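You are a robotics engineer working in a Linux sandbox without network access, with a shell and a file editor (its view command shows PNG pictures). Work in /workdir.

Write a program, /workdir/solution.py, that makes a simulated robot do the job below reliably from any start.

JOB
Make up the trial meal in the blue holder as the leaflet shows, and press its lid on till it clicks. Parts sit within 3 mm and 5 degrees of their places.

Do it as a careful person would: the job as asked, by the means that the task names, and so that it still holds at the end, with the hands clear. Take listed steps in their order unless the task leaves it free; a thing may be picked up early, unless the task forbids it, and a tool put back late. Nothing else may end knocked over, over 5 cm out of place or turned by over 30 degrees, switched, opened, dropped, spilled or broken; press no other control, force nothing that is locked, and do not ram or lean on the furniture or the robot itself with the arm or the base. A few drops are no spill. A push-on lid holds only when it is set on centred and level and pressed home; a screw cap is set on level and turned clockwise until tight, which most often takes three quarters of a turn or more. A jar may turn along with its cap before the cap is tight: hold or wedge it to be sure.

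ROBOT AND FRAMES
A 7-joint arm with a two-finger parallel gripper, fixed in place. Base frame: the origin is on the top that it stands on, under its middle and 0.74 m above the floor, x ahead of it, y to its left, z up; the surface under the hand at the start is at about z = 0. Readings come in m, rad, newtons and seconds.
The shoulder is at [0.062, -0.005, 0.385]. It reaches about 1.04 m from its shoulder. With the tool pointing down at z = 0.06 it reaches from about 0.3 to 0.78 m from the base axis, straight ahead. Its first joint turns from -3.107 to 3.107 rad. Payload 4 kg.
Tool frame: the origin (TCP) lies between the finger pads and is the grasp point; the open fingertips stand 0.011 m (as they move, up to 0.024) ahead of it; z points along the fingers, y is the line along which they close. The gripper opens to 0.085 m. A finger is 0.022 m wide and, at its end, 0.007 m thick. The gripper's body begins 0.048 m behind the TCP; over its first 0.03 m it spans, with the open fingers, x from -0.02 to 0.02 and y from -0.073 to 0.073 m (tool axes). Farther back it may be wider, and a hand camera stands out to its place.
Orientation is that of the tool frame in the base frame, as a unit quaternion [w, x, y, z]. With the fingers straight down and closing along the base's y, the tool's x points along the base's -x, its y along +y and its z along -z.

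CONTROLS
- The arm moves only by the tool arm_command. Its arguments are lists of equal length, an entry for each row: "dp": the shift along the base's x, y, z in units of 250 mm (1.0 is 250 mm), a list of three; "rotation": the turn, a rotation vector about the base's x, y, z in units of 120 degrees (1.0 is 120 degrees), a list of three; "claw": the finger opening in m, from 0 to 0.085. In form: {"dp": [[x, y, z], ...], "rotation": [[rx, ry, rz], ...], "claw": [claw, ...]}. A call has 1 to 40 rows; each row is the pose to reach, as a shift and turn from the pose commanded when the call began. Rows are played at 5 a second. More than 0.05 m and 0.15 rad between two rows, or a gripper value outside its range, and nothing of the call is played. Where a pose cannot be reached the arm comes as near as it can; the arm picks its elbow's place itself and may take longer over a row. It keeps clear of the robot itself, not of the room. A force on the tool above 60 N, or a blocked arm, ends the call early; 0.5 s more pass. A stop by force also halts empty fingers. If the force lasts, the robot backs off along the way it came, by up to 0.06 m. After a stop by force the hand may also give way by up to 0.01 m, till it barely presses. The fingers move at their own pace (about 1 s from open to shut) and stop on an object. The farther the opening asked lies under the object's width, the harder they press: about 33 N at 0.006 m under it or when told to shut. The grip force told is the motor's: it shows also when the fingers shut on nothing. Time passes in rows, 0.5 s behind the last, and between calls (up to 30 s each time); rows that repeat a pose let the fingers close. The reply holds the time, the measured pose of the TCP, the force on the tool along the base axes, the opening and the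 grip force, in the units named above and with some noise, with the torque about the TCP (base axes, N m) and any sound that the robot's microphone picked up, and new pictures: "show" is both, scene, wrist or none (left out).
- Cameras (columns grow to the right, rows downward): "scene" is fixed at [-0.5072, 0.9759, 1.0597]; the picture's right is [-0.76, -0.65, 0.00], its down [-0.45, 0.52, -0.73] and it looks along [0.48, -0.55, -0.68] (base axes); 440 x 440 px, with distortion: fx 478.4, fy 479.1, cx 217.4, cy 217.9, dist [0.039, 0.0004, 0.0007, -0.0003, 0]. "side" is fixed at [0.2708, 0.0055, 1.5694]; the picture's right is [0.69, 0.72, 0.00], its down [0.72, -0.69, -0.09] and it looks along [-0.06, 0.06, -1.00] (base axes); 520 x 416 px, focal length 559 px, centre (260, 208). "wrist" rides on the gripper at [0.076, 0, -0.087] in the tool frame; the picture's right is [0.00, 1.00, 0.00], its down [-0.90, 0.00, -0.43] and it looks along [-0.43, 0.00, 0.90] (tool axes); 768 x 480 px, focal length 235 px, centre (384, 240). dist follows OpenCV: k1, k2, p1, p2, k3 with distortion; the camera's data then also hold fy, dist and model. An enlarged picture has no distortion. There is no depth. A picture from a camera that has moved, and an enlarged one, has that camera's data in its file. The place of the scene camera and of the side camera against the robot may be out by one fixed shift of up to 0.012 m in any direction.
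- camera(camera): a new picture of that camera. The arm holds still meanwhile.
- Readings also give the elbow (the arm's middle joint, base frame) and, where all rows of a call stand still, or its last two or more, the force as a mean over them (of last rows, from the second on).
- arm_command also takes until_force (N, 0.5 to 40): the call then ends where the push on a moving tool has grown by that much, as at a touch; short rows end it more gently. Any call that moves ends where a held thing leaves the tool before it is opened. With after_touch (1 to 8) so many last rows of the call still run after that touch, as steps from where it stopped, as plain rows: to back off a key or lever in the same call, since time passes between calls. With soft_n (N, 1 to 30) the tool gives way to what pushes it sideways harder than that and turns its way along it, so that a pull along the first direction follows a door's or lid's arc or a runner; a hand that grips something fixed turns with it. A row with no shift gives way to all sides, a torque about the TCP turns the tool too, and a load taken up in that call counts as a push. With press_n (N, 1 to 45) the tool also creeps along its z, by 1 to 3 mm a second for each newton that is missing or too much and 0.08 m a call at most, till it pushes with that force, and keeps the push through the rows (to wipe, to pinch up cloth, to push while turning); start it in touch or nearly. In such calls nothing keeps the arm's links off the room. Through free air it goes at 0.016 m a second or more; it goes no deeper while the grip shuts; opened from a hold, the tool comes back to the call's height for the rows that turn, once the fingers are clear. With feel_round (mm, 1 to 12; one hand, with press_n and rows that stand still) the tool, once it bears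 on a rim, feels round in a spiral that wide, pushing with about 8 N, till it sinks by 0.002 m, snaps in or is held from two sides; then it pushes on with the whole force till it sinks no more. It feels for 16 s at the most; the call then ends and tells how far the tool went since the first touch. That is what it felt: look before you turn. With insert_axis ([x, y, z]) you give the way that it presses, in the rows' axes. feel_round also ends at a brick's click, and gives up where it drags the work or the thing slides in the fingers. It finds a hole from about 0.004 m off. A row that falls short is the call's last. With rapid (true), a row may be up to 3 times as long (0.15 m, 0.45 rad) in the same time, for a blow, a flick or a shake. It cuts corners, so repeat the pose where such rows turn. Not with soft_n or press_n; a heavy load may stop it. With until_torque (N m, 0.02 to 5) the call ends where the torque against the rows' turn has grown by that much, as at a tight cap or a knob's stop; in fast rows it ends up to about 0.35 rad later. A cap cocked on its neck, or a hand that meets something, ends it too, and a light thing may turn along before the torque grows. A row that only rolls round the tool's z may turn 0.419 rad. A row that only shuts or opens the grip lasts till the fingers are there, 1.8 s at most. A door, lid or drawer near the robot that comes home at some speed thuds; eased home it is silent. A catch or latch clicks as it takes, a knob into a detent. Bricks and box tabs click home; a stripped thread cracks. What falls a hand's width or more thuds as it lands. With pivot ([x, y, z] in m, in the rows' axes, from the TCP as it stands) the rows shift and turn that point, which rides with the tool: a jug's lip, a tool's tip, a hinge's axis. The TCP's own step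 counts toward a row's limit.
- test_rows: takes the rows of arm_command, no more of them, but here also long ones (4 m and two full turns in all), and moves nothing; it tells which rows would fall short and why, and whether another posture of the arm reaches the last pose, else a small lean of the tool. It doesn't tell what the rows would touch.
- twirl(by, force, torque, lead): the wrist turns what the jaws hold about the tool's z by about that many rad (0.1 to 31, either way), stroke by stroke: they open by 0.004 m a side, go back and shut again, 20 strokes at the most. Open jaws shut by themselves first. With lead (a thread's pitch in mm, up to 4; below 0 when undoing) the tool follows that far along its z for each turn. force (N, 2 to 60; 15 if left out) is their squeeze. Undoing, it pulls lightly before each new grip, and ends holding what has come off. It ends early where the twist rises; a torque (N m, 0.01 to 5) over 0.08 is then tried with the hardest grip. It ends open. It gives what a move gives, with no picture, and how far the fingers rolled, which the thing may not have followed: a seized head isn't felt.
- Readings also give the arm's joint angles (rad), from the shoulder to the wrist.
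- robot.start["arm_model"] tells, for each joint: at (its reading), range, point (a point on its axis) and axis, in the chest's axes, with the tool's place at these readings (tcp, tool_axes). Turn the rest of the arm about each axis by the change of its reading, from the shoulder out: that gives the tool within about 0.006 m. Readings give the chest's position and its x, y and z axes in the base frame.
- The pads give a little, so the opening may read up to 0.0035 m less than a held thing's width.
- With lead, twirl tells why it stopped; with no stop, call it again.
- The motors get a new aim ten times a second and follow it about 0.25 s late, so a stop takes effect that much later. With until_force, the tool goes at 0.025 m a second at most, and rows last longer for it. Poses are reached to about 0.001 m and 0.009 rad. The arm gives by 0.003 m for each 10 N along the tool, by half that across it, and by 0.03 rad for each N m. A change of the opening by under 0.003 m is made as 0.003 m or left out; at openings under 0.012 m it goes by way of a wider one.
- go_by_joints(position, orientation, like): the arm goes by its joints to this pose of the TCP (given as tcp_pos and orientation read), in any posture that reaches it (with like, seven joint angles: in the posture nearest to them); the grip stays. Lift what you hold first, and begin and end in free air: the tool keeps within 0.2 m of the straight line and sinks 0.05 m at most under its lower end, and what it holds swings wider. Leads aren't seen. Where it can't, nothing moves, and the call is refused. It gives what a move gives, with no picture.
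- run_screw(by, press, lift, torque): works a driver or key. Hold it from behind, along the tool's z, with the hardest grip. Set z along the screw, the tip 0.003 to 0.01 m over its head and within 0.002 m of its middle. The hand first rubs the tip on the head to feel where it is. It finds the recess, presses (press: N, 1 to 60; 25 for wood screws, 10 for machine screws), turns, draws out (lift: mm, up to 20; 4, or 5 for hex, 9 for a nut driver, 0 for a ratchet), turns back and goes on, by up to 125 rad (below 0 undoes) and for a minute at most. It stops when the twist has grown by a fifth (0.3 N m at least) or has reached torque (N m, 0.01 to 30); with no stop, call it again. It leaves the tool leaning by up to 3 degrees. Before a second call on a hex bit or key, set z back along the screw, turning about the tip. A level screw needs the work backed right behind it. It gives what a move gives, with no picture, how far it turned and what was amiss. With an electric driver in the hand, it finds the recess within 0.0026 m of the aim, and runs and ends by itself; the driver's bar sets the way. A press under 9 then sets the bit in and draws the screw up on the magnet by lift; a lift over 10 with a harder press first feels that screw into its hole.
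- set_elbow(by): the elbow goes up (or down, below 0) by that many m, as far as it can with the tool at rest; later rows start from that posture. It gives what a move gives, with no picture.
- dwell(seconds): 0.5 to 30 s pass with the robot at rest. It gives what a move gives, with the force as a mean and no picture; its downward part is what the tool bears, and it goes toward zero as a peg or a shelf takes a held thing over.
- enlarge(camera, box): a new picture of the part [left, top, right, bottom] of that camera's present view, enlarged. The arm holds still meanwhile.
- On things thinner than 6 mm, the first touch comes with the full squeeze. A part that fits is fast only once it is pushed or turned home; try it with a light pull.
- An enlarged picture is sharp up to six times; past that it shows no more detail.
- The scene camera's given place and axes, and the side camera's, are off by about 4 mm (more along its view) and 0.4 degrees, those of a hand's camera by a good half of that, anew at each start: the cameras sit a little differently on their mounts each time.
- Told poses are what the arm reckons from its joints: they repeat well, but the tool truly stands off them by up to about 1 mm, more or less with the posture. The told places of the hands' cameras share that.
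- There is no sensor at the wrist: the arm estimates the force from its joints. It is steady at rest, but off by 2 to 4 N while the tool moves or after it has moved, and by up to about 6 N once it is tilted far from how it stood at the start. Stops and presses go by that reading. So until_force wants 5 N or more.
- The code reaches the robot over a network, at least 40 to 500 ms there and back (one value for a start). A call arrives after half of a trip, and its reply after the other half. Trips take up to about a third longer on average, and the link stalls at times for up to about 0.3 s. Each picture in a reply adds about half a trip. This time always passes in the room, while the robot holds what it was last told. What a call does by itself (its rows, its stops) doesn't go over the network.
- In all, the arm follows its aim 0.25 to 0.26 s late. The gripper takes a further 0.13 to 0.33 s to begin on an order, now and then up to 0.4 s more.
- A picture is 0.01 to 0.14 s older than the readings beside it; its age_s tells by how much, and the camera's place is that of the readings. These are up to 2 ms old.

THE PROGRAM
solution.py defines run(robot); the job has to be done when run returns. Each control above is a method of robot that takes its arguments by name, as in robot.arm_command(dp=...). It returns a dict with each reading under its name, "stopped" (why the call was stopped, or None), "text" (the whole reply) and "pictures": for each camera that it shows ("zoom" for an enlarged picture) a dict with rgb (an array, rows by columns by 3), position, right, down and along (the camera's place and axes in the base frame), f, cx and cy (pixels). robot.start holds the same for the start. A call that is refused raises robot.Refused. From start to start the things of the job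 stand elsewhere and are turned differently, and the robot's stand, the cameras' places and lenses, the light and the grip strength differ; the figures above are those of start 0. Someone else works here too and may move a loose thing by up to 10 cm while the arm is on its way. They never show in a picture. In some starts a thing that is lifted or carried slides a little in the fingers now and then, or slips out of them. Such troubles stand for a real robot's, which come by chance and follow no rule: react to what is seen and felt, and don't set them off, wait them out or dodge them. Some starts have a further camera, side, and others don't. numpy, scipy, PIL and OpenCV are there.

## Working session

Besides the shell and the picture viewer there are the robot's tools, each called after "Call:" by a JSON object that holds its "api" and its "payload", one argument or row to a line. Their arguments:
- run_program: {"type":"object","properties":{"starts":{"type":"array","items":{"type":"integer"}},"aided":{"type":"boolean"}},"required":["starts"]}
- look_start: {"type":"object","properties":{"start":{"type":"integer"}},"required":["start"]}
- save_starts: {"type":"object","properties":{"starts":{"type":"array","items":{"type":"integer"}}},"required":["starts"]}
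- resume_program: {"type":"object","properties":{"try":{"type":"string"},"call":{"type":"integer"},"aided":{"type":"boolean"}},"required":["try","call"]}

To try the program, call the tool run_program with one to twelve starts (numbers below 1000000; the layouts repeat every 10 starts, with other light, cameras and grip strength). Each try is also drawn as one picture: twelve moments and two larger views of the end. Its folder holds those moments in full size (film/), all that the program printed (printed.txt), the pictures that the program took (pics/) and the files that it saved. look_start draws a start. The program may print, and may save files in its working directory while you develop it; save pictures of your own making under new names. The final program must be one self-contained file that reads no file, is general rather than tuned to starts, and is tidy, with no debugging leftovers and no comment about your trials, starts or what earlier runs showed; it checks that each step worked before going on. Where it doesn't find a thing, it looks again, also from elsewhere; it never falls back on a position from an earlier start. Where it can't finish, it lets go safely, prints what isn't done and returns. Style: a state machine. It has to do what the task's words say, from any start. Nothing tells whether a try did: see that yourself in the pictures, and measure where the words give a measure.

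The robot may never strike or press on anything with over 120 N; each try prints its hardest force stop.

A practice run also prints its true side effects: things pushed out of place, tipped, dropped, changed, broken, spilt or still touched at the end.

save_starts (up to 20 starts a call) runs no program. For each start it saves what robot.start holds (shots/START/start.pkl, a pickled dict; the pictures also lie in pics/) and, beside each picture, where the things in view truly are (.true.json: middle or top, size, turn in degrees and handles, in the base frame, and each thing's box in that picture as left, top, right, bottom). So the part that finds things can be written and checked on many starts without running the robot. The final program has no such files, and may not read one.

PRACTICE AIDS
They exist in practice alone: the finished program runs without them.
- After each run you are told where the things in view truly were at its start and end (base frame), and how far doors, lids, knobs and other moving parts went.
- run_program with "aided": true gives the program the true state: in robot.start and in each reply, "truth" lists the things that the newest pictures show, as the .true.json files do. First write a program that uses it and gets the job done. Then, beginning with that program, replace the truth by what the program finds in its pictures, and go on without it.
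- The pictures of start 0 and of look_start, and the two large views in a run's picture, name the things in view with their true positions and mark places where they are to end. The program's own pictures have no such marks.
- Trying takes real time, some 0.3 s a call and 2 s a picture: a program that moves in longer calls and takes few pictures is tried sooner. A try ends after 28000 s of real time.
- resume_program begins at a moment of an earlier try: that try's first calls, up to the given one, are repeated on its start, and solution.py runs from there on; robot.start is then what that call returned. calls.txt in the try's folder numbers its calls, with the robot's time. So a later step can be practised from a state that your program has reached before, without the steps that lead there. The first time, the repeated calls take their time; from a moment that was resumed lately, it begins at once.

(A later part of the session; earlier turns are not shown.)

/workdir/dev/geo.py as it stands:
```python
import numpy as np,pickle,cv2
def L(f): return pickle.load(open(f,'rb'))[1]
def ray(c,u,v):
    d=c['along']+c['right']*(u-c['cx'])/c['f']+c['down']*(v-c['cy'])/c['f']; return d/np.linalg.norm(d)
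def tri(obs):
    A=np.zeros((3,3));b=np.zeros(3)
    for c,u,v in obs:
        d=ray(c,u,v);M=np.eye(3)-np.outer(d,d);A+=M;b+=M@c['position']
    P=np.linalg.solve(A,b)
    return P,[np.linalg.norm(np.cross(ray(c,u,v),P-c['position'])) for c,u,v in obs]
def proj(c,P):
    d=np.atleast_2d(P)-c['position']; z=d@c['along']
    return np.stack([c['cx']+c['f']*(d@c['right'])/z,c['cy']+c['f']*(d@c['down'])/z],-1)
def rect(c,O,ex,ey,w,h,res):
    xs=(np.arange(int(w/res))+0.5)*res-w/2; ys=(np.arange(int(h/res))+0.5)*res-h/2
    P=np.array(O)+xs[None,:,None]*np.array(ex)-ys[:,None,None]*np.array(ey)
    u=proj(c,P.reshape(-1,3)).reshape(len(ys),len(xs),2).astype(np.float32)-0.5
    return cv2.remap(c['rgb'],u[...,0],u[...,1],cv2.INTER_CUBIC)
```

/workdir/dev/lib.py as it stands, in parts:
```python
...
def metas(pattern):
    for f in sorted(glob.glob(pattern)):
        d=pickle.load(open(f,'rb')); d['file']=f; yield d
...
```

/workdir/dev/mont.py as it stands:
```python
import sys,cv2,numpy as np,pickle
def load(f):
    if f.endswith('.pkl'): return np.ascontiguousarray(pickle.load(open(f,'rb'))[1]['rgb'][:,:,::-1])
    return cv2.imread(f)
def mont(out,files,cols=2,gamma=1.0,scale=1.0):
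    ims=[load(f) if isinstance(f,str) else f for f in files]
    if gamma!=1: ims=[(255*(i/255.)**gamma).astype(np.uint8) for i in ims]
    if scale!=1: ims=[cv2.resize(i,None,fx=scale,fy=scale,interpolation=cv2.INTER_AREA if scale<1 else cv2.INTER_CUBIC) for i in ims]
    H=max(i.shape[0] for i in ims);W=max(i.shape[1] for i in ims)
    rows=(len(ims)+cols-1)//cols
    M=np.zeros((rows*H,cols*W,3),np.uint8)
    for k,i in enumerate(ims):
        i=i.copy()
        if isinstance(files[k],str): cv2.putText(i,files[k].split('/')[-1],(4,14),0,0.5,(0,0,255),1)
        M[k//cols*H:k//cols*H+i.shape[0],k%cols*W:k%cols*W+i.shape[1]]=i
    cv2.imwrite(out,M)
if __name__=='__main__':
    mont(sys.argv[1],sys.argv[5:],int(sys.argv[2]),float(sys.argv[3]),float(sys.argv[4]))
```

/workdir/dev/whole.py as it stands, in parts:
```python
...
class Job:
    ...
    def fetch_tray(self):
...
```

```bash
cd /workdir; cat src/6_plan.py; cat dev/hooks.py dev/build.sh
```

```text
# -------------------------------------------------------------------------------------- plans

HEADINGS = np.radians(np.arange(0, 360, 15))
LEANS = np.radians([0, 4, 8, 12, 16, 20, 25, -6, -12, -18, -24])
FEW_LEANS = np.radians([0, 12, -12, 25, -24])
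ALL_LEANS = np.r_[LEANS, np.radians([32, -32, 40, -40, 48, -48])]   # for want of anything better
SHIFTS = (0, 0.003, -0.003, 0.005, -0.005)      # how far off the pads' middle a piece may be taken
PLAYS = ((0.016, 0), (0.007, 2), (0.002, 10))   # of the open fingers round a piece, with the risks
DROPS = np.r_[np.arange(0.0005, 0.016, 0.001), np.arange(0.017, 0.04, 0.003)]
MOST_LEAN = 0.72    # of the hand, to set upright what it has taken askew
LET_GO = 0.0035     # how much wider than a piece the fingers open to let it go
PUSH_COST = 11.0    # what speaks against putting a piece down beside its slot and pushing it there
# Ways to push, as opening, tool point, heading against the push, and lean: with the pad of one
# open finger, or with the edge of the shut fingers.
PUSHERS = ([(width, (0, side * width / 2, tip(width)), -side * np.pi / 2, lean)
            for lean in FEW_LEANS for width in (OPEN, 0.070) for side in (1, -1)]
           + [(0.0, (side * 0.011, 0, tip(0.0)), (side < 0) * np.pi, lean)
              for lean in FEW_LEANS for side in (1, -1) if side * lean <= 0])
# How far beside and above a ball's middle the shut fingertips are when they touch it.
BALL_TOUCHES = ((0.0188, 0.007), (0.0169, 0.010), (0.0154, 0.0115), (0.014, 0.0122))
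DOUBTFUL = 0.027    # a piece that scored less may not be there


@dataclass
class Load:
    """What the hand holds."""
    body: np.ndarray    # its points in its own axes
    foot: np.ndarray    # the origin of these, in tool axes
    yaw: float = 0.0    # against the hand's heading
    lean: float = 0.0   # of the hand, at which it is level

    @classmethod
    def taken(cls, body, place, pose):
        heading, lean, _ = angles_of(turn(*place[3:]).T @ turn(*pose[3:]))
        return cls(body, (place[:3] - pose[:3]) @ hand_axes(pose), -heading, lean)

    def slid(self, by):
        return replace(self, foot=self.foot + [by, 0, 0])

    def leaning(self, lean):
        """The same, to be put down with the hand at another lean."""
        body = (self.points() - self.foot) @ hand_axes([0, 0, 0, 0, lean]).T
        return Load(body, self.foot, 0.0, lean)

    def points(self):
        """Its points in tool axes."""
        return self.body @ turn(self.yaw).T @ hand_axes([0, 0, 0, 0, self.lean]) + self.foot

    def balls(self):
        points = self.points()
        if len(points) < 16:
            points = np.concatenate([a + np.outer([0, 0.25, 0.5, 0.75], b - a)
                                     for a, b in zip(points, np.roll(points, 1, 0))])
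        return np.pad(points[::len(points) // 49 + 1], ((0, 0), (0, 1)))

    def pose_for(self, place):
        """The hand's pose at which it stands level at this place."""
        return poses_with(self.foot, place[:3], [place[3] - self.yaw], [self.lean])[0]


def camera_pixels(poses, points):
    """Where the points show in the hand camera's whole picture at these poses."""
    ahead = ((points - poses[..., None, :3]) @ hand_axes(poses) - CAMERA_AT) @ CAMERA_AXES.T
    return CAMERA_SIZE / 2 + CAMERA_FOCAL * ahead[..., :2] / ahead[..., 2:].clip(1e-3)


def strain(poses):
    """What speaks against poses for the arm's sake."""
    return (0.6 * np.abs(polar(poses)[..., 3]) + 2 * ~reachable(poses, 0.1)
            + 2 * posture(poses)[..., 4] ** 2)


def awkward(lean, shift):
    """What speaks against taking a piece with the hand leaning, or off the middle of the pads."""
    return 4 * abs(lean) + 800 * abs(shift)


def righting(piece, grasps):
    """The leans at which a piece taken at these poses is most upright, and the tilts left then."""
    x, _, z = np.moveaxis(piece.axes[:, 2] @ hand_axes(grasps), -1, 0)
    leans = np.arctan2(-x, -z).clip(-MOST_LEAN, MOST_LEAN)
    return leans, np.arccos((-x * np.sin(leans) - z * np.cos(leans)).clip(-1, 1))


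@dataclass
class Scene:
    """What is known of the table, and the poses that can be chosen on it."""
    holder: np.ndarray = None
    leaflet: np.ndarray = None
    tray: np.ndarray = None
    lid: np.ndarray = None
    table: Plan = None
    mats: list = field(default_factory=list)
    loose: list = field(default_factory=list)       # pieces on the table
    inside: list = field(default_factory=list)      # pieces in the seated tray
    used: list = field(default_factory=list)        # the latest spots chosen on the table
    blocked: list = field(default_factory=list)     # poses that the fingers did not get down to

    def solids(self, but=None, give=0.0):
        solids = ROBOT + self.mats + [piece.solid(give) for piece in self.loose + self.inside
                                      if piece is not but and piece.score > DOUBTFUL]
        for place, solids_of in ((self.holder, holder_solids), (self.leaflet, leaflet_solids),
                                 (self.tray, tray_solids), (self.lid, lid_solids)):
            if place is not None and place is not but:
                solids = solids + solids_of(place)
        return solids

    def near(self, point, but=None, give=0.0):
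        return [solid for solid in self.solids(but, give)
                if solid.distance(point + np.outer([0, 0.15], UP)).min() < 0.15]

    def blinds(self):
        """What hides parts of the table from above."""
        foot = rings((0.07, 0.1), (0.07, 0.3), count=8) + SHOULDER * [1, 1, 0]
        return [STAND, foot, leaflet_face(self.leaflet, 0.006)]

    def in_holder(self, piece):
        return (np.abs(local(piece.foot, self.holder)[:2]) < HOLDER[:, :2].max(0) - 0.005).all()

    def filling(self, food):
        """Each slot of a food, with the piece in the tray that belongs there or None."""
        frame = np.r_[(self.tray[:3] + raised(self.holder, HOLDER_FLOOR)[:3]) / 2, self.tray[3]]
        slots = put(np.c_[food.slots, [TRAY_FLOOR] * len(food.slots)], frame)
        pieces = [piece for piece in self.inside if piece.food is food]
        costs = [apart(slots, piece.foot).clip(0, 0.005) + 1e-5 * np.arange(len(slots))
                 for piece in pieces]
        pairs = zip(*linear_sum_assignment(np.reshape(costs, (-1, len(slots)))))
        owners = {k: pieces[i] for i, k in pairs}
        return [(slot, owners.get(k)) for k, slot in enumerate(slots)]

    def out_of_place(self, piece):
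        """How far a piece in the tray lies from the nearest slot for its food."""
        return apart(piece.food.slots, local(piece.foot, self.tray)).min()

    def has_room(self, piece, feet, overlap):
        """Whether a piece would be clear of all else on these feet, but for so much overlap."""
        radius, half = piece.food.radius, piece.food.height / 2
        ends = {side * (half - overlap) * np.hypot(*piece.axes[:2, 2]) for side in (1, -1)}
        girth = rings(*[(radius - overlap, end) for end in ends], count=16) @ piece.axes.T
        points = np.reshape(feet, (-1, 1, 3)) + girth + UP * half
        return all(solid.distance(points).min() > 0 for solid in self.near(piece.foot, piece))

    def lies_flat(self, piece):
        """Whether a piece in the tray stands upright on its floor."""
        return not np.any(piece.tilt) and piece.foot[2] < self.tray[2] + TRAY_FLOOR + 0.002

    def free_spot(self, radius):
        """A bare place on the table, in easy reach and not used of late, for so large a thing."""
        plan = self.table
        room = cv2.distanceTransform(plain_table(plan).astype(np.uint8), cv2.DIST_L2, 5) * plan.cell
        spots = plan.points[::4, ::4][room[::4, ::4] > radius + 0.005] * [1, 1, 0]
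        spots = spots[(np.abs(apart(spots, SHOULDER) - 0.46) < 0.13)
                      & (apart(spots, self.holder) > 0.13)]
        if len(spots) == 0:
            raise Trouble("there is no free spot on the table")
        gaps = np.min([solid.distance(spots + UP * 0.008) for solid in self.solids()]
                      + [apart(spots, used) for used in self.used], axis=0)
        cost = apart(spots, self.holder) - 20 * gaps.clip(None, radius + 0.035)
        self.used = self.used[-2:] + [spots[cost.argmin()]]
        return self.used[-1]

    def viewpoints(self, points, eye, now, balls):
        """Poses that have the points in the camera's sight, those with it nearest to eye first."""
        shifts = np.r_[[0 * UP], rings((0.03, 0), (0.07, 0), (0.13, 0), count=8)]
        eyes = eye + shifts + np.multiply.outer([0, 0.04, 0.09, 0.16], UP)[:, None]
        poses = poses_with(CAMERA_AT, eyes, HEADINGS[::2], LEANS)
        poses = poses[reachable(poses, 0.08)]
        pixels = camera_pixels(poses, points)
        poses = poses[((pixels > 6) & (pixels < (CAMERA_SIZE[0] - 6, FINGER_ROW))).all((1, 2))]
        eyes = poses[:, :3] + hand_axes(poses) @ CAMERA_AT
        rolls = polar(poses)[:, 3]
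        cost = (30 * np.linalg.norm((eyes - eye) * [1.5, 1.5, 0.5], axis=1) + np.abs(poses[:, 4])
                + 0.4 * np.abs(rolls) + 0.3 * np.abs(rolls - polar(now)[3])
                + 2 * (0.25 - posture(poses)[:, 1]).clip(0))
        solids, screens = self.solids(), ROBOT + leaflet_solids(self.leaflet)[:1]
        for k in np.argsort(cost)[:400]:
            sight = np.linspace(points.mean(0), eyes[k], 12)[2:]
            if min(screen.distance(sight).min() for screen in screens) > 0.012 \
                    and clearance(poses[k], balls, solids) > 0.015:
                yield poses[k]

    def release(self, piece, load, spot, drops=DROPS):
        """The best pose at which to let a piece go over a spot, and what speaks against it."""
        feet = spot + np.outer(drops - load.body[:, 2].min(), UP)
        poses = poses_with(load.foot, feet, self.holder[3] + HEADINGS, [load.lean])
        lowest, poses = poses[:, 2].min(), poses[liftable(poses, 0.04)]
        if len(poses) == 0:
            return None, np.inf
        room = clearance(poses, hand_balls(2 * piece.food.radius + LET_GO), self.near(spot, piece))
        cost = (piece.food.bounce * (poses[:, 2] - lowest) + strain(poses)
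                + 300 * (0.003 - room).clip(0) + np.where(room > 0, 0, np.inf))
        return poses[cost.argmin()], cost.min()

    def push(self, piece, slot):
        """How to push a piece to its slot: poses to begin, end and leave at, opening; or None."""
        food, gap = piece.food, slot - piece.foot
        solids, best, least = self.near(piece.foot, piece), None, 600 * apart(slot, piece.foot) + 2
        for swerve in np.radians([0, 3, -3, 7, -7, 13, -13, 22, -22, 33, -33]):
            bearing = np.arctan2(gap[1], gap[0]) + swerve
            ahead, aside = turn(bearing).T[:2]
            way, miss = np.linspace(0, gap @ ahead, 6)[:, None] * ahead, 1000 * abs(gap @ aside)
            if miss > least or not self.has_room(piece, piece.foot + way[1:], 0.004):
                continue
            way[0] = -0.002 * ahead
            flank = piece.foot - food.radius * ahead + UP * food.height
            pads = np.array([flank + shift * aside - UP * bite
                             for shift in (0, 0.003, -0.003) for bite in food.bites])
            for width, point, heading, lean in PUSHERS:
                paths = poses_with(point, pads, [bearing + heading], [lean])
                paths = paths[:, None] + np.pad(way, ((0, 0), (0, 3)))
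                if miss + abs(lean) > least or not liftable(paths, 0.045).all():
                    continue
                room = clearance(paths, hand_balls(width), solids).min(1)
                cost = (miss + abs(lean) + 0.1 * strain(paths).max(1) + 0.05 * np.arange(len(pads))
                        + 100 * (0.002 - room).clip(0) + np.where(room > 0, 0, np.inf))
                if cost.min() < least:
                    first, last = paths[cost.argmin(), [0, -1]]
                    away = last - np.r_[0.0015 * ahead, 0, 0, 0]
                    best, least = (first, last, away, width), cost.min()
        return best

    def touch_up(self, piece, slot, on_top=True, aside=0.0):
        """The same for the tips of the shut fingers, which need no room beside the piece.

        They drag it by its top, at or aside from the middle of that, or push a ball high up.
        A ball that is dragged rolls, and lags behind the fingers.
        """
        gap = (slot - piece.foot) * [1, 1, 0]
        bearing, start = np.arctan2(gap[1], gap[0]), 0 * gap
        if on_top:
            gap *= 1 + 0.5 * (piece.food is MEATBALL)
            points = np.c_[np.sign(LEANS) * (FINGERTIPS[0] - aside * np.cos(LEANS)), 0 * LEANS,
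                           tip(0.0) - 0.0013 + aside * np.abs(np.sin(LEANS))]
            poses = [poses_with(point, piece.top, HEADINGS, [lean])
                     for point, lean in zip(points, LEANS)]
        else:
            start = -0.0017 * turn(bearing)[:, 0]
            headings = bearing + np.radians([0, 15, -15, 30, -30])
            poses = [poses_with((0, side * beside, tip(0.0) + above), piece.middle,
                                headings + side * np.pi / 2, LEANS)
                     for side in (1, -1) for beside, above in BALL_TOUCHES]
        paths = np.concatenate(poses)[:, None] + np.pad([start, gap], ((0, 0), (0, 3)))
        paths = paths[liftable(paths, 0.045).all(1)]
        if len(paths) == 0 or not self.has_room(piece, np.linspace(piece.foot, slot, 5)[1:], 0.005):
            return None
        room = clearance(paths, hand_balls(0.0), self.near(piece.foot, piece)).min(1)
        cost = (3 * np.abs(paths[:, 0, 4]) + np.abs(np.cos(paths[:, 0, 3] - bearing)) * start.any()
                + 0.2 * strain(paths).max(1) + 100 * paths[:, 0, 2] * start.any()
                + 300 * (0.002 - room).clip(0))
        first, last = paths[cost.argmin()]
        return (first, last, last, 0.0) if room[cost.argmin()] > -0.0015 else None

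    def shove(self, piece, slot):
        """The best of the ways to shift a piece to its slot, or None."""
        if not self.lies_flat(piece):
            return self.touch_up(piece, slot)
        if piece.food is MEATBALL:
            return (self.push(piece, slot) or self.touch_up(piece, slot, on_top=False)
                    or self.touch_up(piece, slot))
        drag = self.touch_up(piece, slot) or self.touch_up(piece, slot, aside=0.005)
        return drag if drag and apart(piece.foot, slot) < 0.008 else self.push(piece, slot) or drag

    def staging(self, piece, now):
        """Where to shove a piece: off what it leans on, or to where the fingers get round it."""
        axis = piece.axes[:, 2] * np.sign(piece.axes[2, 2])
        downhill = piece.foot + axis * [0.022, 0.022, 0]
        if 0.7 < axis[2] < 0.99 and piece.attempts % 2 == 0 and self.shove(piece, downhill):
            return downhill
        scene = replace(self, inside=[other for other in self.inside if other is not piece])
        offsets = rings(*[(distance, 0) for distance in np.arange(0.005, 0.04, 0.005)], count=12)
        spots = [spot for spot in put(offsets, np.r_[piece.foot, self.tray[3]])
                 if self.has_room(piece, spot, 0.003) and self.shove(piece, spot)]
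        return next((spot for spot in spots
                     if scene.grasp(replace(piece, foot=spot), now, FEW_LEANS)),
                    spots[len(spots) // 2] if spots else None)

    def landing(self, piece, slot):
        """Where to let a piece go: over its slot, or beside it if it can be pushed from there."""
        food = piece.food
        scene = replace(self, inside=[other for other in self.inside if other is not piece])
        tips = UP * (food.height - food.bites[-1])
        loads = [(Load.taken(food.body, np.zeros(4), grasp), awkward(grasp[4], shift))
                 for shift in SHIFTS
                 for grasp in poses_with((shift, 0, tip(2 * food.radius)), tips, [0], FEW_LEANS)]

        def against(spot, drops):
            return min(scene.release(piece, load, spot, drops)[1] + own for load, own in loads)

        best, least = slot, against(slot, DROPS)
        for offset, quarter in itertools.product(np.arange(0.008, 0.027, 0.003), range(4)):
            spot = put((offset, 0, 0), np.r_[slot, self.tray[3] + quarter * np.pi / 2])
            if PUSH_COST < least and scene.has_room(Piece(food, spot), spot, 0.0025):
                cost = PUSH_COST + 100 * offset + against(spot, DROPS[:4])
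                if cost < least and scene.push(Piece(food, spot), slot):
                    best, least = spot, cost
        return best

    def grasp(self, piece, now, leans, spot=None):
        """The best way to take a piece, to let it go over the spot: pose, its width, opening.

        The more often a piece has been in the way, the closer the fingers may pass other things.
        """
        food, best, least = piece.food, None, np.inf
        boldness = min(piece.attempts, 4) * (piece in self.inside)
        needed, give = -0.002 * (boldness > 0), 0.0015 * max(boldness - 1, 0)
        solids, axis = self.near(piece.foot, piece, give), piece.axes[:, 2]
        headings = self.holder[3] + HEADINGS
        along = np.abs(np.sin(headings) * axis[0] - np.cos(headings) * axis[1])
        # The pads come to its round side, or to the faces of one that lies on that.
        sides = ((2 * food.radius, headings[along < 0.22], food.height / 2, abs(axis[2])),
                 (food.height, headings[along > 0.96], food.radius - 0.002, 1.0))
        for side, shift, lean, bite in itertools.product(sides, SHIFTS, leans, food.bites):
            width, headings, top, steep = side
            spared = food.bites[0] - bite
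            own = awkward(lean, shift) + 400 * spared
            tips = piece.middle + UP * (steep * (top - bite) + (1 - steep) * (2 * spared - 0.003))
            if own > least or len(headings) == 0:
                continue
            grasps = poses_with((shift, 0, tip(width)), tips, headings, [lean])
            grasps = grasps[liftable(grasps, 0.06)]
            if len(grasps) == 0:
                continue
            if spot is not None:
                load = Load.taken(food.body, np.r_[piece.foot, 0], grasps[0])
                own += min(self.release(piece, load, spot)[1], 200)
            own += (strain(grasps) + 0.3 * np.abs(polar(grasps)[:, 3] - polar(now)[3])
                    + 10 * righting(piece, grasps)[1]
                    + sum(40 * (np.abs(np.sin(grasps[:, 3] - pose[3])) < 0.2)
                          for pose in self.blocked if apart(pose, piece.foot) < 0.025))
            above = clearance(raised(grasps, 0.055), hand_balls(width + 0.016), solids)
            for play, risk in PLAYS[:2 + (boldness > 0)]:
                room = clearance(grasps, np.r_[hand_balls(width), hand_balls(width + play)], solids)
                room = np.minimum(room, above)
                cost = (own + risk + 200 * (0.005 - room).clip(0)
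                        + np.where(room > needed, 9000 * (-room).clip(0), np.inf))
                if cost.min() < least:
                    best, least = (grasps[cost.argmin()], width, width + play), cost.min()
        return best

    def grasp_flat(self, flat, place, goals):
        """The best pose at which to take the tray or the lid, for one of the goals, or None."""
        solids, balls = self.solids(place), hand_balls(flat.width + 0.02)
        best, least = None, np.inf
        for (*point, heading), lean, goal in itertools.product(flat.grips, LEANS, goals):
            own = poses_with((0, 0, tip(flat.width)), point, [heading], [lean])[0]
            grasp = np.r_[put(own[:3], place), angles_of(turn(*place[3:]) @ turn(*own[3:]))]
            poses = np.array([grasp, Load.taken(flat.body, place, grasp).pose_for(goal)])
            cost = 2 * strain(poses).sum() + 4 * abs(lean)
            if cost < least and liftable(poses, 0.06).all() \
                    and clearance(np.r_[poses, raised(poses, 0.055)], balls, solids).min() > 0:
                best, least = grasp, cost
        return best


# ======================= development hooks (not part of the final program) =======================
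import pickle as _pk, sys as _sys, traceback as _tb, json as _json, os as _os, time as _time
np.set_printoptions(precision=4, suppress=True, linewidth=250)
_LOG = open('log.txt', 'w', buffering=1)
_S = dict(n=0, state='', t=0.0, job=None, truth=None)
def log(*a): print(f"{_S['t']:6.1f}", *a, file=_LOG)
class _Spy:
    def __init__(s, r): s.r = r; s.start = r.start; s.Refused = r.Refused; s.calls = 0
    def __getattr__(s, name):
        f = getattr(s.r, name)
        def call(**kw):
            s.calls += 1
            try: o = f(**kw)
            except s.Refused as e:
                log('REFUSED', name, e); raise
            _S['t'] = o.get('time_s', _S['t'])
            if 'truth' in o: _S['truth'] = o['truth']
            if name in ('arm_command', 'go_by_joints'):
                extra = {k: v for k, v in kw.items() if k not in ('dp', 'rotation', 'claw', 'like', 'position', 'orientation')}
                log(f'  #{s.calls}', name[:3], len(kw.get('dp', [])), extra or '', o['tcp_pos'], 'w', o['gripper_width'], o['grip_force'], 'F', o['wrist_force'], 'q', np.round(o['joint angles'], 2).tolist(), (o['stopped'] or '')[:70], o.get('heard', ''), 'REACH' if 'out of reach' in o['text'] else '')
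            for cam, p in o.get('pictures', {}).items():
                j = _S['job']; c = j.scene; n = f"p{s.calls:04d}_{_S['state']}"
                cv2.imwrite(n + '.png', p['rgb'][..., ::-1], [cv2.IMWRITE_PNG_COMPRESSION, 1])
                _pk.dump(dict(pic={k: v for k, v in p.items() if k != 'rgb'}, truth=o.get('truth'), shift=j.camera.shift, error=j.camera.error.copy(), white=j.camera.white, pose=j.arm.pose, width=j.arm.reading['gripper_width'],
                              food=j.piece.food.name if j.piece else None, foot=j.piece.foot.copy() if j.piece else None, slot=j.slot, spot=j.spot, load=None if j.load is None else (j.load.foot.copy(), j.load.yaw, j.load.lean),
                              holder=c.holder, tray=c.tray, lid=c.lid, leaflet=c.leaflet, t=_S['t']), open(n + '.pkl', 'wb'))
                log(f'  #{s.calls} PIC', n)
            return o
        return call
def _near(name, p):
    T = [t for t in (_S['truth'] or []) if name in t['name']]
    if not T or p is None: return ''
    t = min(T, key=lambda t: apart(t['centre'], p))
    return f"err {np.round((np.array(p[:2]) - t['centre'][:2]) * 1000, 1)} z {t['foot_top_z'][0]} tilt {t['tilt']} yaw {t['yaw']}"
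def _uv(p, slot, c): return np.round(((p - slot) @ turn(c.tray[3]))[:2] * 1000, 1).tolist()
def _wrap(name):
    f = getattr(Job, name)
    def state(self):
        c = self.scene
        _S['state'], _S['job'] = name, self; log('STATE', name, (self.piece.food.name, self.piece.foot) if self.piece else ''); c0 = _time.process_time()
        try: return f(self)
        except Trouble as e:
            log('TROUBLE', name, e); raise
        finally:
            if name in ('begin', 'survey', 'search'):
                log(' holder', c.holder, 'err', self.camera.error, 'leaflet', c.leaflet, 'tray', c.tray, 'lid', c.lid, 'mats', [(m.centre, np.round(m.half, 3)) for m in c.mats])
                for p in c.loose: log('   ', p.food.name, p.foot, round(float(p.score), 3), _near(p.food.name, p.foot))
            if name == 'inspect' and self.seated:
                log(' tray', np.round(local(c.tray[:3], c.holder)[:2] * 1000, 1), round(np.degrees(wrap(c.tray[3] - c.holder[3])), 1), _near('tray', c.tray))
                log(' inside', len(c.inside), ' '.join(f"{fd.name[0]}{k}{_uv(p.foot, s, c)}{'' if p.score > 0.6 else '?%.2f' % p.score}" for fd in RECIPE for k, (s, p) in enumerate(c.filling(fd)) if p))
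            if name == 'fetch_food' and self.piece and self.load is not None:
                log(' piece', self.piece.foot, np.round(self.piece.tilt, 2), _near(self.piece.food.name, self.piece.foot), 'grip', self.arm.opening, self.arm.reading['grip_force'], 'lean', round(np.degrees(self.arm.pose[4])), 'foot', self.load and self.load.foot)
            if _time.process_time() - c0 > 3: log(' cpu', round(_time.process_time() - c0, 1))
    state.__name__ = name
    setattr(Job, name, state)
for _n in 'begin survey search fetch_tray seat_tray inspect examine fetch_food place_food put_aside nudge fetch_lid press_lid check_lid recover finish'.split():
    if hasattr(Job, _n): _wrap(_n)
def _tap(cls, name, show):
    f = getattr(cls, name)
    def g(*a, **k):
        r = f(*a, **k); log('  ', name, show(r, *a)); return r
    setattr(cls, name, g)
_tap(Job, 'slide', lambda r, *a: np.round(r * 1000, 1))
_tap(Job, 'lower_flat', lambda r, *a: round(r * 1000, 1))
_tap(Job, 'carry_food', lambda r, j, spot: f"off {_uv(spot, j.slot, j.scene) if j.slot is not None else spot} drop {1000 * ((r[:3] + hand_axes(r) @ j.load.foot)[2] - spot[2]):.1f} hd {np.degrees(wrap(r[3] - j.scene.holder[3])):.0f} lean {np.degrees(r[4]):.0f}")
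_ff = fit_flat
def fit_flat(views, flat, place, *a):
    r = _ff(views, flat, place, *a)
    if _S['state'] != 'inspect': log('   fit', flat.name, np.round((r[0] - place)[:2] * 1000, 1), round(float(r[1]), 2), _near(flat.name, r[0]))
    return r
_id = identify
def identify(views, piece, *a):
    r = _id(views, piece, *a)
    T = [t for t in (_S['truth'] or []) if any(f.name in t['name'] for f in RECIPE)]
    t = T and min(T, key=lambda t: np.linalg.norm(t['centre'] - r.middle))
    if _S['state'] == 'examine' or np.any(r.tilt) or (t and (r.food.name not in t['name'] or apart(t['centre'], r.middle) > 0.002)):
        log('   identify', len(views), r.food.name, 'z', round(r.middle[2] * 1000), 'tilt', round(np.degrees(np.hypot(*r.tilt))), 'score', round(float(r.score), 2), *(('| truth', t['name'], 'tilt', t['tilt'], 'err', np.round((r.middle - t['centre']) * 1000), 'uv', _uv(np.array(t['centre']), _S['job'].scene.holder[:3], _S['job'].scene) if _S['job'].seated else '') if t else ()))
    return r
_run = run
def run(robot):
    try: _run(_Spy(robot))
    except Exception:
        log(_tb.format_exc()); print(_tb.format_exc()[-900:])


def resumed(robot, meta):
    """A job in the state of an earlier try (for experiments)."""
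    Camera.__init__ = lambda self, start: None
    j = Job(robot); c = j.scene; _S['job'] = j
    j.camera.shift, j.camera.error, j.camera.white = (np.array(meta[k]) for k in ('shift', 'error', 'white'))
    j.camera.white = j.camera.white.astype(np.float32)
    c.holder, c.tray, c.lid, c.leaflet = (None if meta[k] is None else np.array(meta[k]) for k in ('holder', 'tray', 'lid', 'leaflet'))
    j.seated = True; j.arm.claw = meta['width']
    return j
#!/bin/bash
# dev build (with hooks, and optionally an experiment file) or final build
cd /workdir
join() { for f in src/[0-9]*.py; do cat $f; [ $f != src/7_job.py ] && echo && echo; done | cat -s | awk 'NF==0{b++; next} {if(b){print ""; if($0 ~ /^(def |class |@|# ---)/ && prev !~ /^# ---/ || prev ~ /^    / && $0 ~ /^[A-Z#]/) print ""}; b=0; print; prev=$0}'; }
if [ "$1" = final ]; then join > solution.py; else
{ join; cat dev/hooks.py; [ -n "$1" ] && cat $1; } > solution.py; fi
python3 -m py_compile solution.py && wc -l solution.py
```

```bash
cd /workdir; for s in 148 144 145; do echo == $s; grep -n "STATE\|TROUBLE\|left the tool" runs/054_start$s/log.txt | head -12; done; cat dev/lib.py; cat dev/mm.py; ls runs | tail -12
```

```text
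== 148
1:   0.0 STATE begin 
57:  81.8 STATE fetch_tray 
70: 111.3 STATE seat_tray 
71: 114.0   #49 arm 16  [0.2719, 0.2209, 0.0831] w 0.0 34.9 F [0.2, -0.1, -0.7] q [0.8, 0.71, 0.1, 2.32, -0.83, 0.19, -0.46] stopped in row 10: the held thing left the tool; the commanded pose is  
72: 114.0 TROUBLE seat_tray stopped in row 10: the held thing left the tool; the commanded pose is now the measured one
73: 114.0 STATE recover 
76: 117.5 STATE survey 
123: 178.8 STATE fetch_food ('rice portion', array([0.1826, 0.2373, 0.    ]))
126: 188.8 STATE fetch_tray 
130: 191.8 STATE survey 
173: 241.9 STATE fetch_tray 
177: 252.0 STATE search 
== 144
1:   0.0 STATE begin 
57:  76.5 STATE fetch_tray 
72: 105.7 STATE seat_tray 
73: 109.3   #53 arm 16  [0.2495, 0.1476, 0.0822] w 0.0 20.6 F [-0.3, 1.0, -0.2] q [0.38, 0.74, -0.2, 2.37, 0.12, 0.22, -0.66] stopped in row 15: the held thing left the tool; the commanded pose is  
74: 109.3 TROUBLE seat_tray stopped in row 15: the held thing left the tool; the commanded pose is now the measured one
75: 109.3 STATE recover 
78: 112.2 STATE survey 
121: 154.9 STATE fetch_tray 
125: 164.2 STATE survey 
168: 209.2 STATE fetch_tray 
172: 219.5 STATE search 
266: 355.6 STATE fetch_food ('rice portion', array([0.1735, 0.0946, 0.    ]))
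== 145
1:   0.0 STATE begin 
58:  84.3 STATE fetch_tray 
69: 108.0 STATE seat_tray 
70: 109.8   #50 arm 16  [0.4599, 0.1491, 0.0835] w 0.0 26.2 F [1.3, 2.2, 0.3] q [0.31, 0.79, -0.05, 1.94, 0.09, 0.4, 0.97] stopped in row 6: the held thing left the tool; the commanded pose is   
71: 109.8 TROUBLE seat_tray stopped in row 6: the held thing left the tool; the commanded pose is now the measured one
72: 109.8 STATE recover 
75: 112.5 STATE survey 
117: 158.0 STATE fetch_tray 
121: 168.2 STATE survey 
163: 213.0 STATE fetch_tray 
167: 223.5 STATE search 
254: 344.2 STATE fetch_tray 
import sys,glob,pickle,json,time,re
sys.path.insert(0,'/workdir/dev')
src=''.join(open(f).read() for f in sorted(glob.glob('/workdir/src/[0-9]*.py')))
open('/workdir/dev/whole.py','w').write(src)
from whole import *
from mont import mont
from geo import L
np.set_printoptions(precision=3,suppress=True,linewidth=200)
def truth_of(s):
    T={}
    for f in glob.glob(f'/workdir/shots/{s%10}/pics/*.true.json'):
        for t in json.load(open(f))['things']: T[(t['name'],tuple(t['centre']))]=t
    return list(T.values())
HOLD={0:(.24,.2,-90),2:(.24,.2,-90),3:(.24,.2,-90),4:(.24,.15,-90),8:(.24,.15,-90),1:(.3111,-.0283,-135),7:(.3111,-.0283,-135),5:(.3818,.0424,-135),6:(.3818,.0424,-135),9:(.3818,.0424,-135)}
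def holder_of(s): h=HOLD[s%10]; return np.array([h[0],h[1],0,np.radians(h[2])])
class Cam:
    def __init__(s,shift=0,e=None): s.shift=shift; s.error=np.zeros(6) if e is None else e; s.white=np.ones(3,np.float32)
def gray(m,lo,hi): return cv2.cvtColor((np.nan_to_num((m-lo)/(hi-lo)).clip(0,1)*255).astype(np.uint8),cv2.COLOR_GRAY2BGR)
def draw(v,body,sig=None,reach=0.003,usable=None,gamma=0.8):
    im=np.ascontiguousarray((255*(np.nan_to_num(v.rgb)/255)**gamma)[...,::-1].astype(np.uint8))
    h=cv2.convexHull((v.pixels(body)*8-4).astype(np.int32)); cv2.polylines(im,[h],True,(0,255,255),1,cv2.LINE_AA,3)
    if sig:
        for p in Outline(v,body,sig,reach,usable).found: cv2.circle(im,tuple((p*8-4).astype(int)),12,(255,0,255),-1,cv2.LINE_AA,3)
    return im
import os
CAL2=pickle.load(open('/workdir/dev/cal2.pkl','rb')) if os.path.exists('/workdir/dev/cal2.pkl') else {}
def loadp(f,error=None):
    if error is None: error=CAL2.get(os.path.dirname(f))
    d=pickle.load(open(f,'rb')); p=dict(d['pic']); p['rgb']=cv2.imread(f[:-4]+'.png')[...,::-1]
    c=Cam(d['shift'],d['error'] if error is None else error); c.white=d['white']; d['view']=View(p,c); d['file']=f; return d
def metas(pattern):
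    for f in sorted(glob.glob(pattern)):
        d=pickle.load(open(f,'rb')); d['file']=f; yield d
def near(T,name,p):
    T=[t for t in T if name in t['name']]
    return min(T,key=lambda t:apart(t['centre'],p)) if T else None
FOODS={f.name:f for f in RECIPE}
def final_pics(run):
    """call number -> picture file, for a run of the final build"""
    calls=[int(l.split()[0]) for l in open(run+'/calls.txt') if 'enlarge' in l]
    return dict(zip(calls,sorted(glob.glob(run+'/pics/*_zoom.png'),key=lambda f:int(os.path.basename(f).split('_')[0]))))
def final_view(f,cam=None):
    p=json.load(open(f[:-4]+'.json')); p['rgb']=cv2.imread(f)[...,::-1]; return View(p,cam or Cam())
def sheet(run,calls,cols=3,size=(520,330)):
    P=final_pics(run); ims=[]
    for n in calls:
        im=cv2.resize(cv2.imread(P[n]),size); cv2.putText(im,str(n),(5,25),0,0.9,(0,255,255),2); ims.append(im)
    ims+=[ims[0]*0]*(-len(ims)%cols)
    cv2.imwrite('/workdir/v/a.png',np.vstack([np.hstack(ims[i:i+cols]) for i in range(0,len(ims),cols)]))
def final_meta(run):
    s=int(run.split('start')[1]); P=final_pics(run); cam=Camera(pickle.load(open(f'/workdir/shots/{s}/start.pkl','rb')))
    V=[final_view(P[k],cam) for k in list(P)[:15]]; cam.white=white_of(V[:11]); h=holder_of(s); leaf=find_leaflet(V[:11],h)
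    h,fit=fit_holder(V[11:14],V[14],h)
    lid=find_lid(Plan(V[:11],raised(h,0.005),WORK_AREA,0.0025,Scene(leaflet=leaf).blinds()))
    return cam,dict(shift=cam.shift.tolist(),error=cam.error.tolist(),white=cam.white.tolist(),holder=h.tolist(),tray=raised(h,HOLDER_FLOOR).tolist(),lid=lid.tolist(),leaflet=leaf.tolist(),width=0.035)
import sys,cv2,numpy as np
fs=sys.argv[2:]; cols=int(sys.argv[1]); W=1500//cols
ims=[]
for f in fs:
    im=cv2.imread(f); s=min(W/im.shape[1],W*0.8/im.shape[0]); im=cv2.resize(im,None,fx=s,fy=s,interpolation=cv2.INTER_AREA); c=np.zeros((int(W*0.8)+1,W+1,3),np.uint8); c[:im.shape[0],:im.shape[1]]=im
    c=(255*(c/255)**0.8).astype(np.uint8); cv2.putText(c,f.split('/')[-1][:12],(5,20),0,0.6,(0,255,255),2); ims.append(c)
ims+=[ims[0]*0]*(-len(ims)%cols)
cv2.imwrite('/workdir/v/a.png',np.vstack([np.hstack(ims[i:i+cols]) for i in range(0,len(ims),cols)]))
048_start148
049_start148
050_start148
051_start148
052_start148
053_start148
054_start134
054_start141
054_start142
054_start144
054_start145
054_start148
```

```bash
cd /workdir; python3 - <<'E'
import sys; sys.path.insert(0,'dev')
from lib import *
for s in (148,144,145):
    seen=None
    for d in metas(f'runs/054_start{s}/p*.pkl'):
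        for t in d['truth'] or []:
            if 'tray' in t['name']:
                k=(tuple(t['centre']),t['yaw'],t['tilt'])
                if k!=seen: print(s,d['file'].split('/')[-1],{a:b for a,b in t.items() if a not in('box',)}, 'holder', d['holder']); seen=k
E
ls runs/054_start148/*.png | head -40
```

```text
148 p0003_begin.pkl {'name': 'four-part tray', 'centre': [0.28, 0.376, 0.019], 'size': [0.214, 0.126, 0.038], 'yaw': -179.0, 'tilt': 0, 'foot_top_z': [0.0, 0.038]} holder None
148 p0053_survey.pkl {'name': 'four-part tray', 'centre': [0.276, 0.273, 0.04], 'size': [0.214, 0.126, 0.038], 'yaw': -140.0, 'tilt': 11, 'foot_top_z': [-0.001, 0.082]} holder [0.24  0.15  0.    4.713]
148 p0082_fetch_food.pkl {'name': 'four-part tray', 'centre': [0.262, 0.339, 0.033], 'size': [0.214, 0.126, 0.038], 'yaw': -125.0, 'tilt': 7, 'foot_top_z': [-0.001, 0.066]} holder [0.24  0.15  0.    4.713]
144 p0003_begin.pkl {'name': 'four-part tray', 'centre': [0.327, 0.353, 0.019], 'size': [0.214, 0.126, 0.038], 'yaw': -177.0, 'tilt': 0, 'foot_top_z': [0.0, 0.038]} holder None
144 p0057_survey.pkl {'name': 'four-part tray', 'centre': [0.252, 0.176, 0.041], 'size': [0.214, 0.126, 0.038], 'yaw': -104.0, 'tilt': 0, 'foot_top_z': [0.022, 0.06]} holder [0.241 0.15  0.    4.714]
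145 p0004_begin.pkl {'name': 'four-part tray', 'centre': [0.493, 0.236, 0.019], 'size': [0.214, 0.126, 0.038], 'yaw': 137.0, 'tilt': 0, 'foot_top_z': [0.0, 0.038]} holder None
145 p0054_survey.pkl {'name': 'four-part tray', 'centre': [0.478, 0.205, 0.03], 'size': [0.214, 0.126, 0.038], 'yaw': 151.0, 'tilt': 11, 'foot_top_z': [-0.001, 0.061]} holder [0.382 0.042 0.    3.925]
runs/054_start148/film.png
runs/054_start148/p0003_begin.png
runs/054_start148/p0005_begin.png
runs/054_start148/p0007_begin.png
runs/054_start148/p0009_begin.png
runs/054_start148/p0012_begin.png
runs/054_start148/p0015_begin.png
runs/054_start148/p0018_begin.png
runs/054_start148/p0020_begin.png
runs/054_start148/p0022_begin.png
runs/054_start148/p0025_begin.png
runs/054_start148/p0027_begin.png
runs/054_start148/p0029_begin.png
runs/054_start148/p0032_begin.png
runs/054_start148/p0034_begin.png
runs/054_start148/p0036_begin.png
runs/054_start148/p0039_fetch_tray.png
runs/054_start148/p0045_fetch_tray.png
runs/054_start148/p0053_survey.png
runs/054_start148/p0055_survey.png
runs/054_start148/p0058_survey.png
runs/054_start148/p0061_survey.png
runs/054_start148/p0064_survey.png
runs/054_start148/p0067_survey.png
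runs/054_start148/p0070_survey.png
runs/054_start148/p0072_survey.png
runs/054_start148/p0075_survey.png
runs/054_start148/p0077_survey.png
runs/054_start148/p0080_survey.png
runs/054_start148/p0082_fetch_food.png
runs/054_start148/p0084_fetch_tray.png
runs/054_start148/p0086_survey.png
runs/054_start148/p0088_survey.png
runs/054_start148/p0090_survey.png
runs/054_start148/p0092_survey.png
runs/054_start148/p0094_survey.png
runs/054_start148/p0097_survey.png
runs/054_start148/p0100_survey.png
runs/054_start148/p0102_survey.png
runs/054_start148/p0105_survey.png
```

```bash
cd /workdir; for f in runs/*/log.txt; do if grep -q "STATE seat_tray" $f; then n=$(grep -c "TROUBLE seat_tray\|TROUBLE fetch_tray.*left" $f); echo -n "$(basename $(dirname $f) | sed 's/start//'):$n "; fi; done; echo; echo; grep -l "TROUBLE press_lid\|TROUBLE fetch_lid" runs/*/log.txt | xargs grep -H "TROUBLE press_lid\|TROUBLE fetch_lid" | cut -c1-150
```

```text
013_30:0 014_30:0 014_31:0 015_32:0 015_33:0 015_34:0 015_35:0 015_36:0 015_37:0 015_38:0 015_39:0 016_40:0 016_41:0 021_42:0 021_43:0 021_44:0 021_45:0 021_46:0 021_47:0 021_49:0 021_50:0 021_51:0 031_52:0 031_53:0 031_54:0 031_55:0 031_56:0 031_57:0 031_58:0 036_100:0 036_101:0 036_102:0 036_103:0 036_104:0 036_105:0 036_106:0 037_110:0 037_111:0 037_114:0 037_115:0 038_110:0 038_112:0 038_113:0 038_116:0 038_117:0 038_118:0 039_111:0 039_112:0 039_113:0 039_118:0 039_120:0 039_124:0 040_111:0 040_125:0 040_126:0 040_127:0 044_130:0 044_131:0 044_132:0 044_133:0 044_134:0 044_135:0 044_136:0 045_134:0 045_137:0 045_138:0 045_139:0 045_140:0 045_144:0 045_148:0 054_134:0 054_141:0 054_142:0 054_144:1 054_145:1 054_148:1 

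runs/016_start41/log.txt:1473.7 TROUBLE press_lid the lid does not click
runs/038_start116/log.txt:1480.1 TROUBLE press_lid stopped in row 4: the held thing left the tool; the commanded pose is now the measured one
```

```bash
cd /workdir; python3 dev/mm.py 3 runs/054_start148/p0039_fetch_tray.png runs/054_start148/p0084_fetch_tray.png runs/054_start148/p0055_survey.png  $(ls runs/054_start144/p*_fetch_tray.png | sed -n 3,4p) $(ls runs/054_start145/p*_fetch_tray.png | sed -n 3p)
```

```text
(no output)
```

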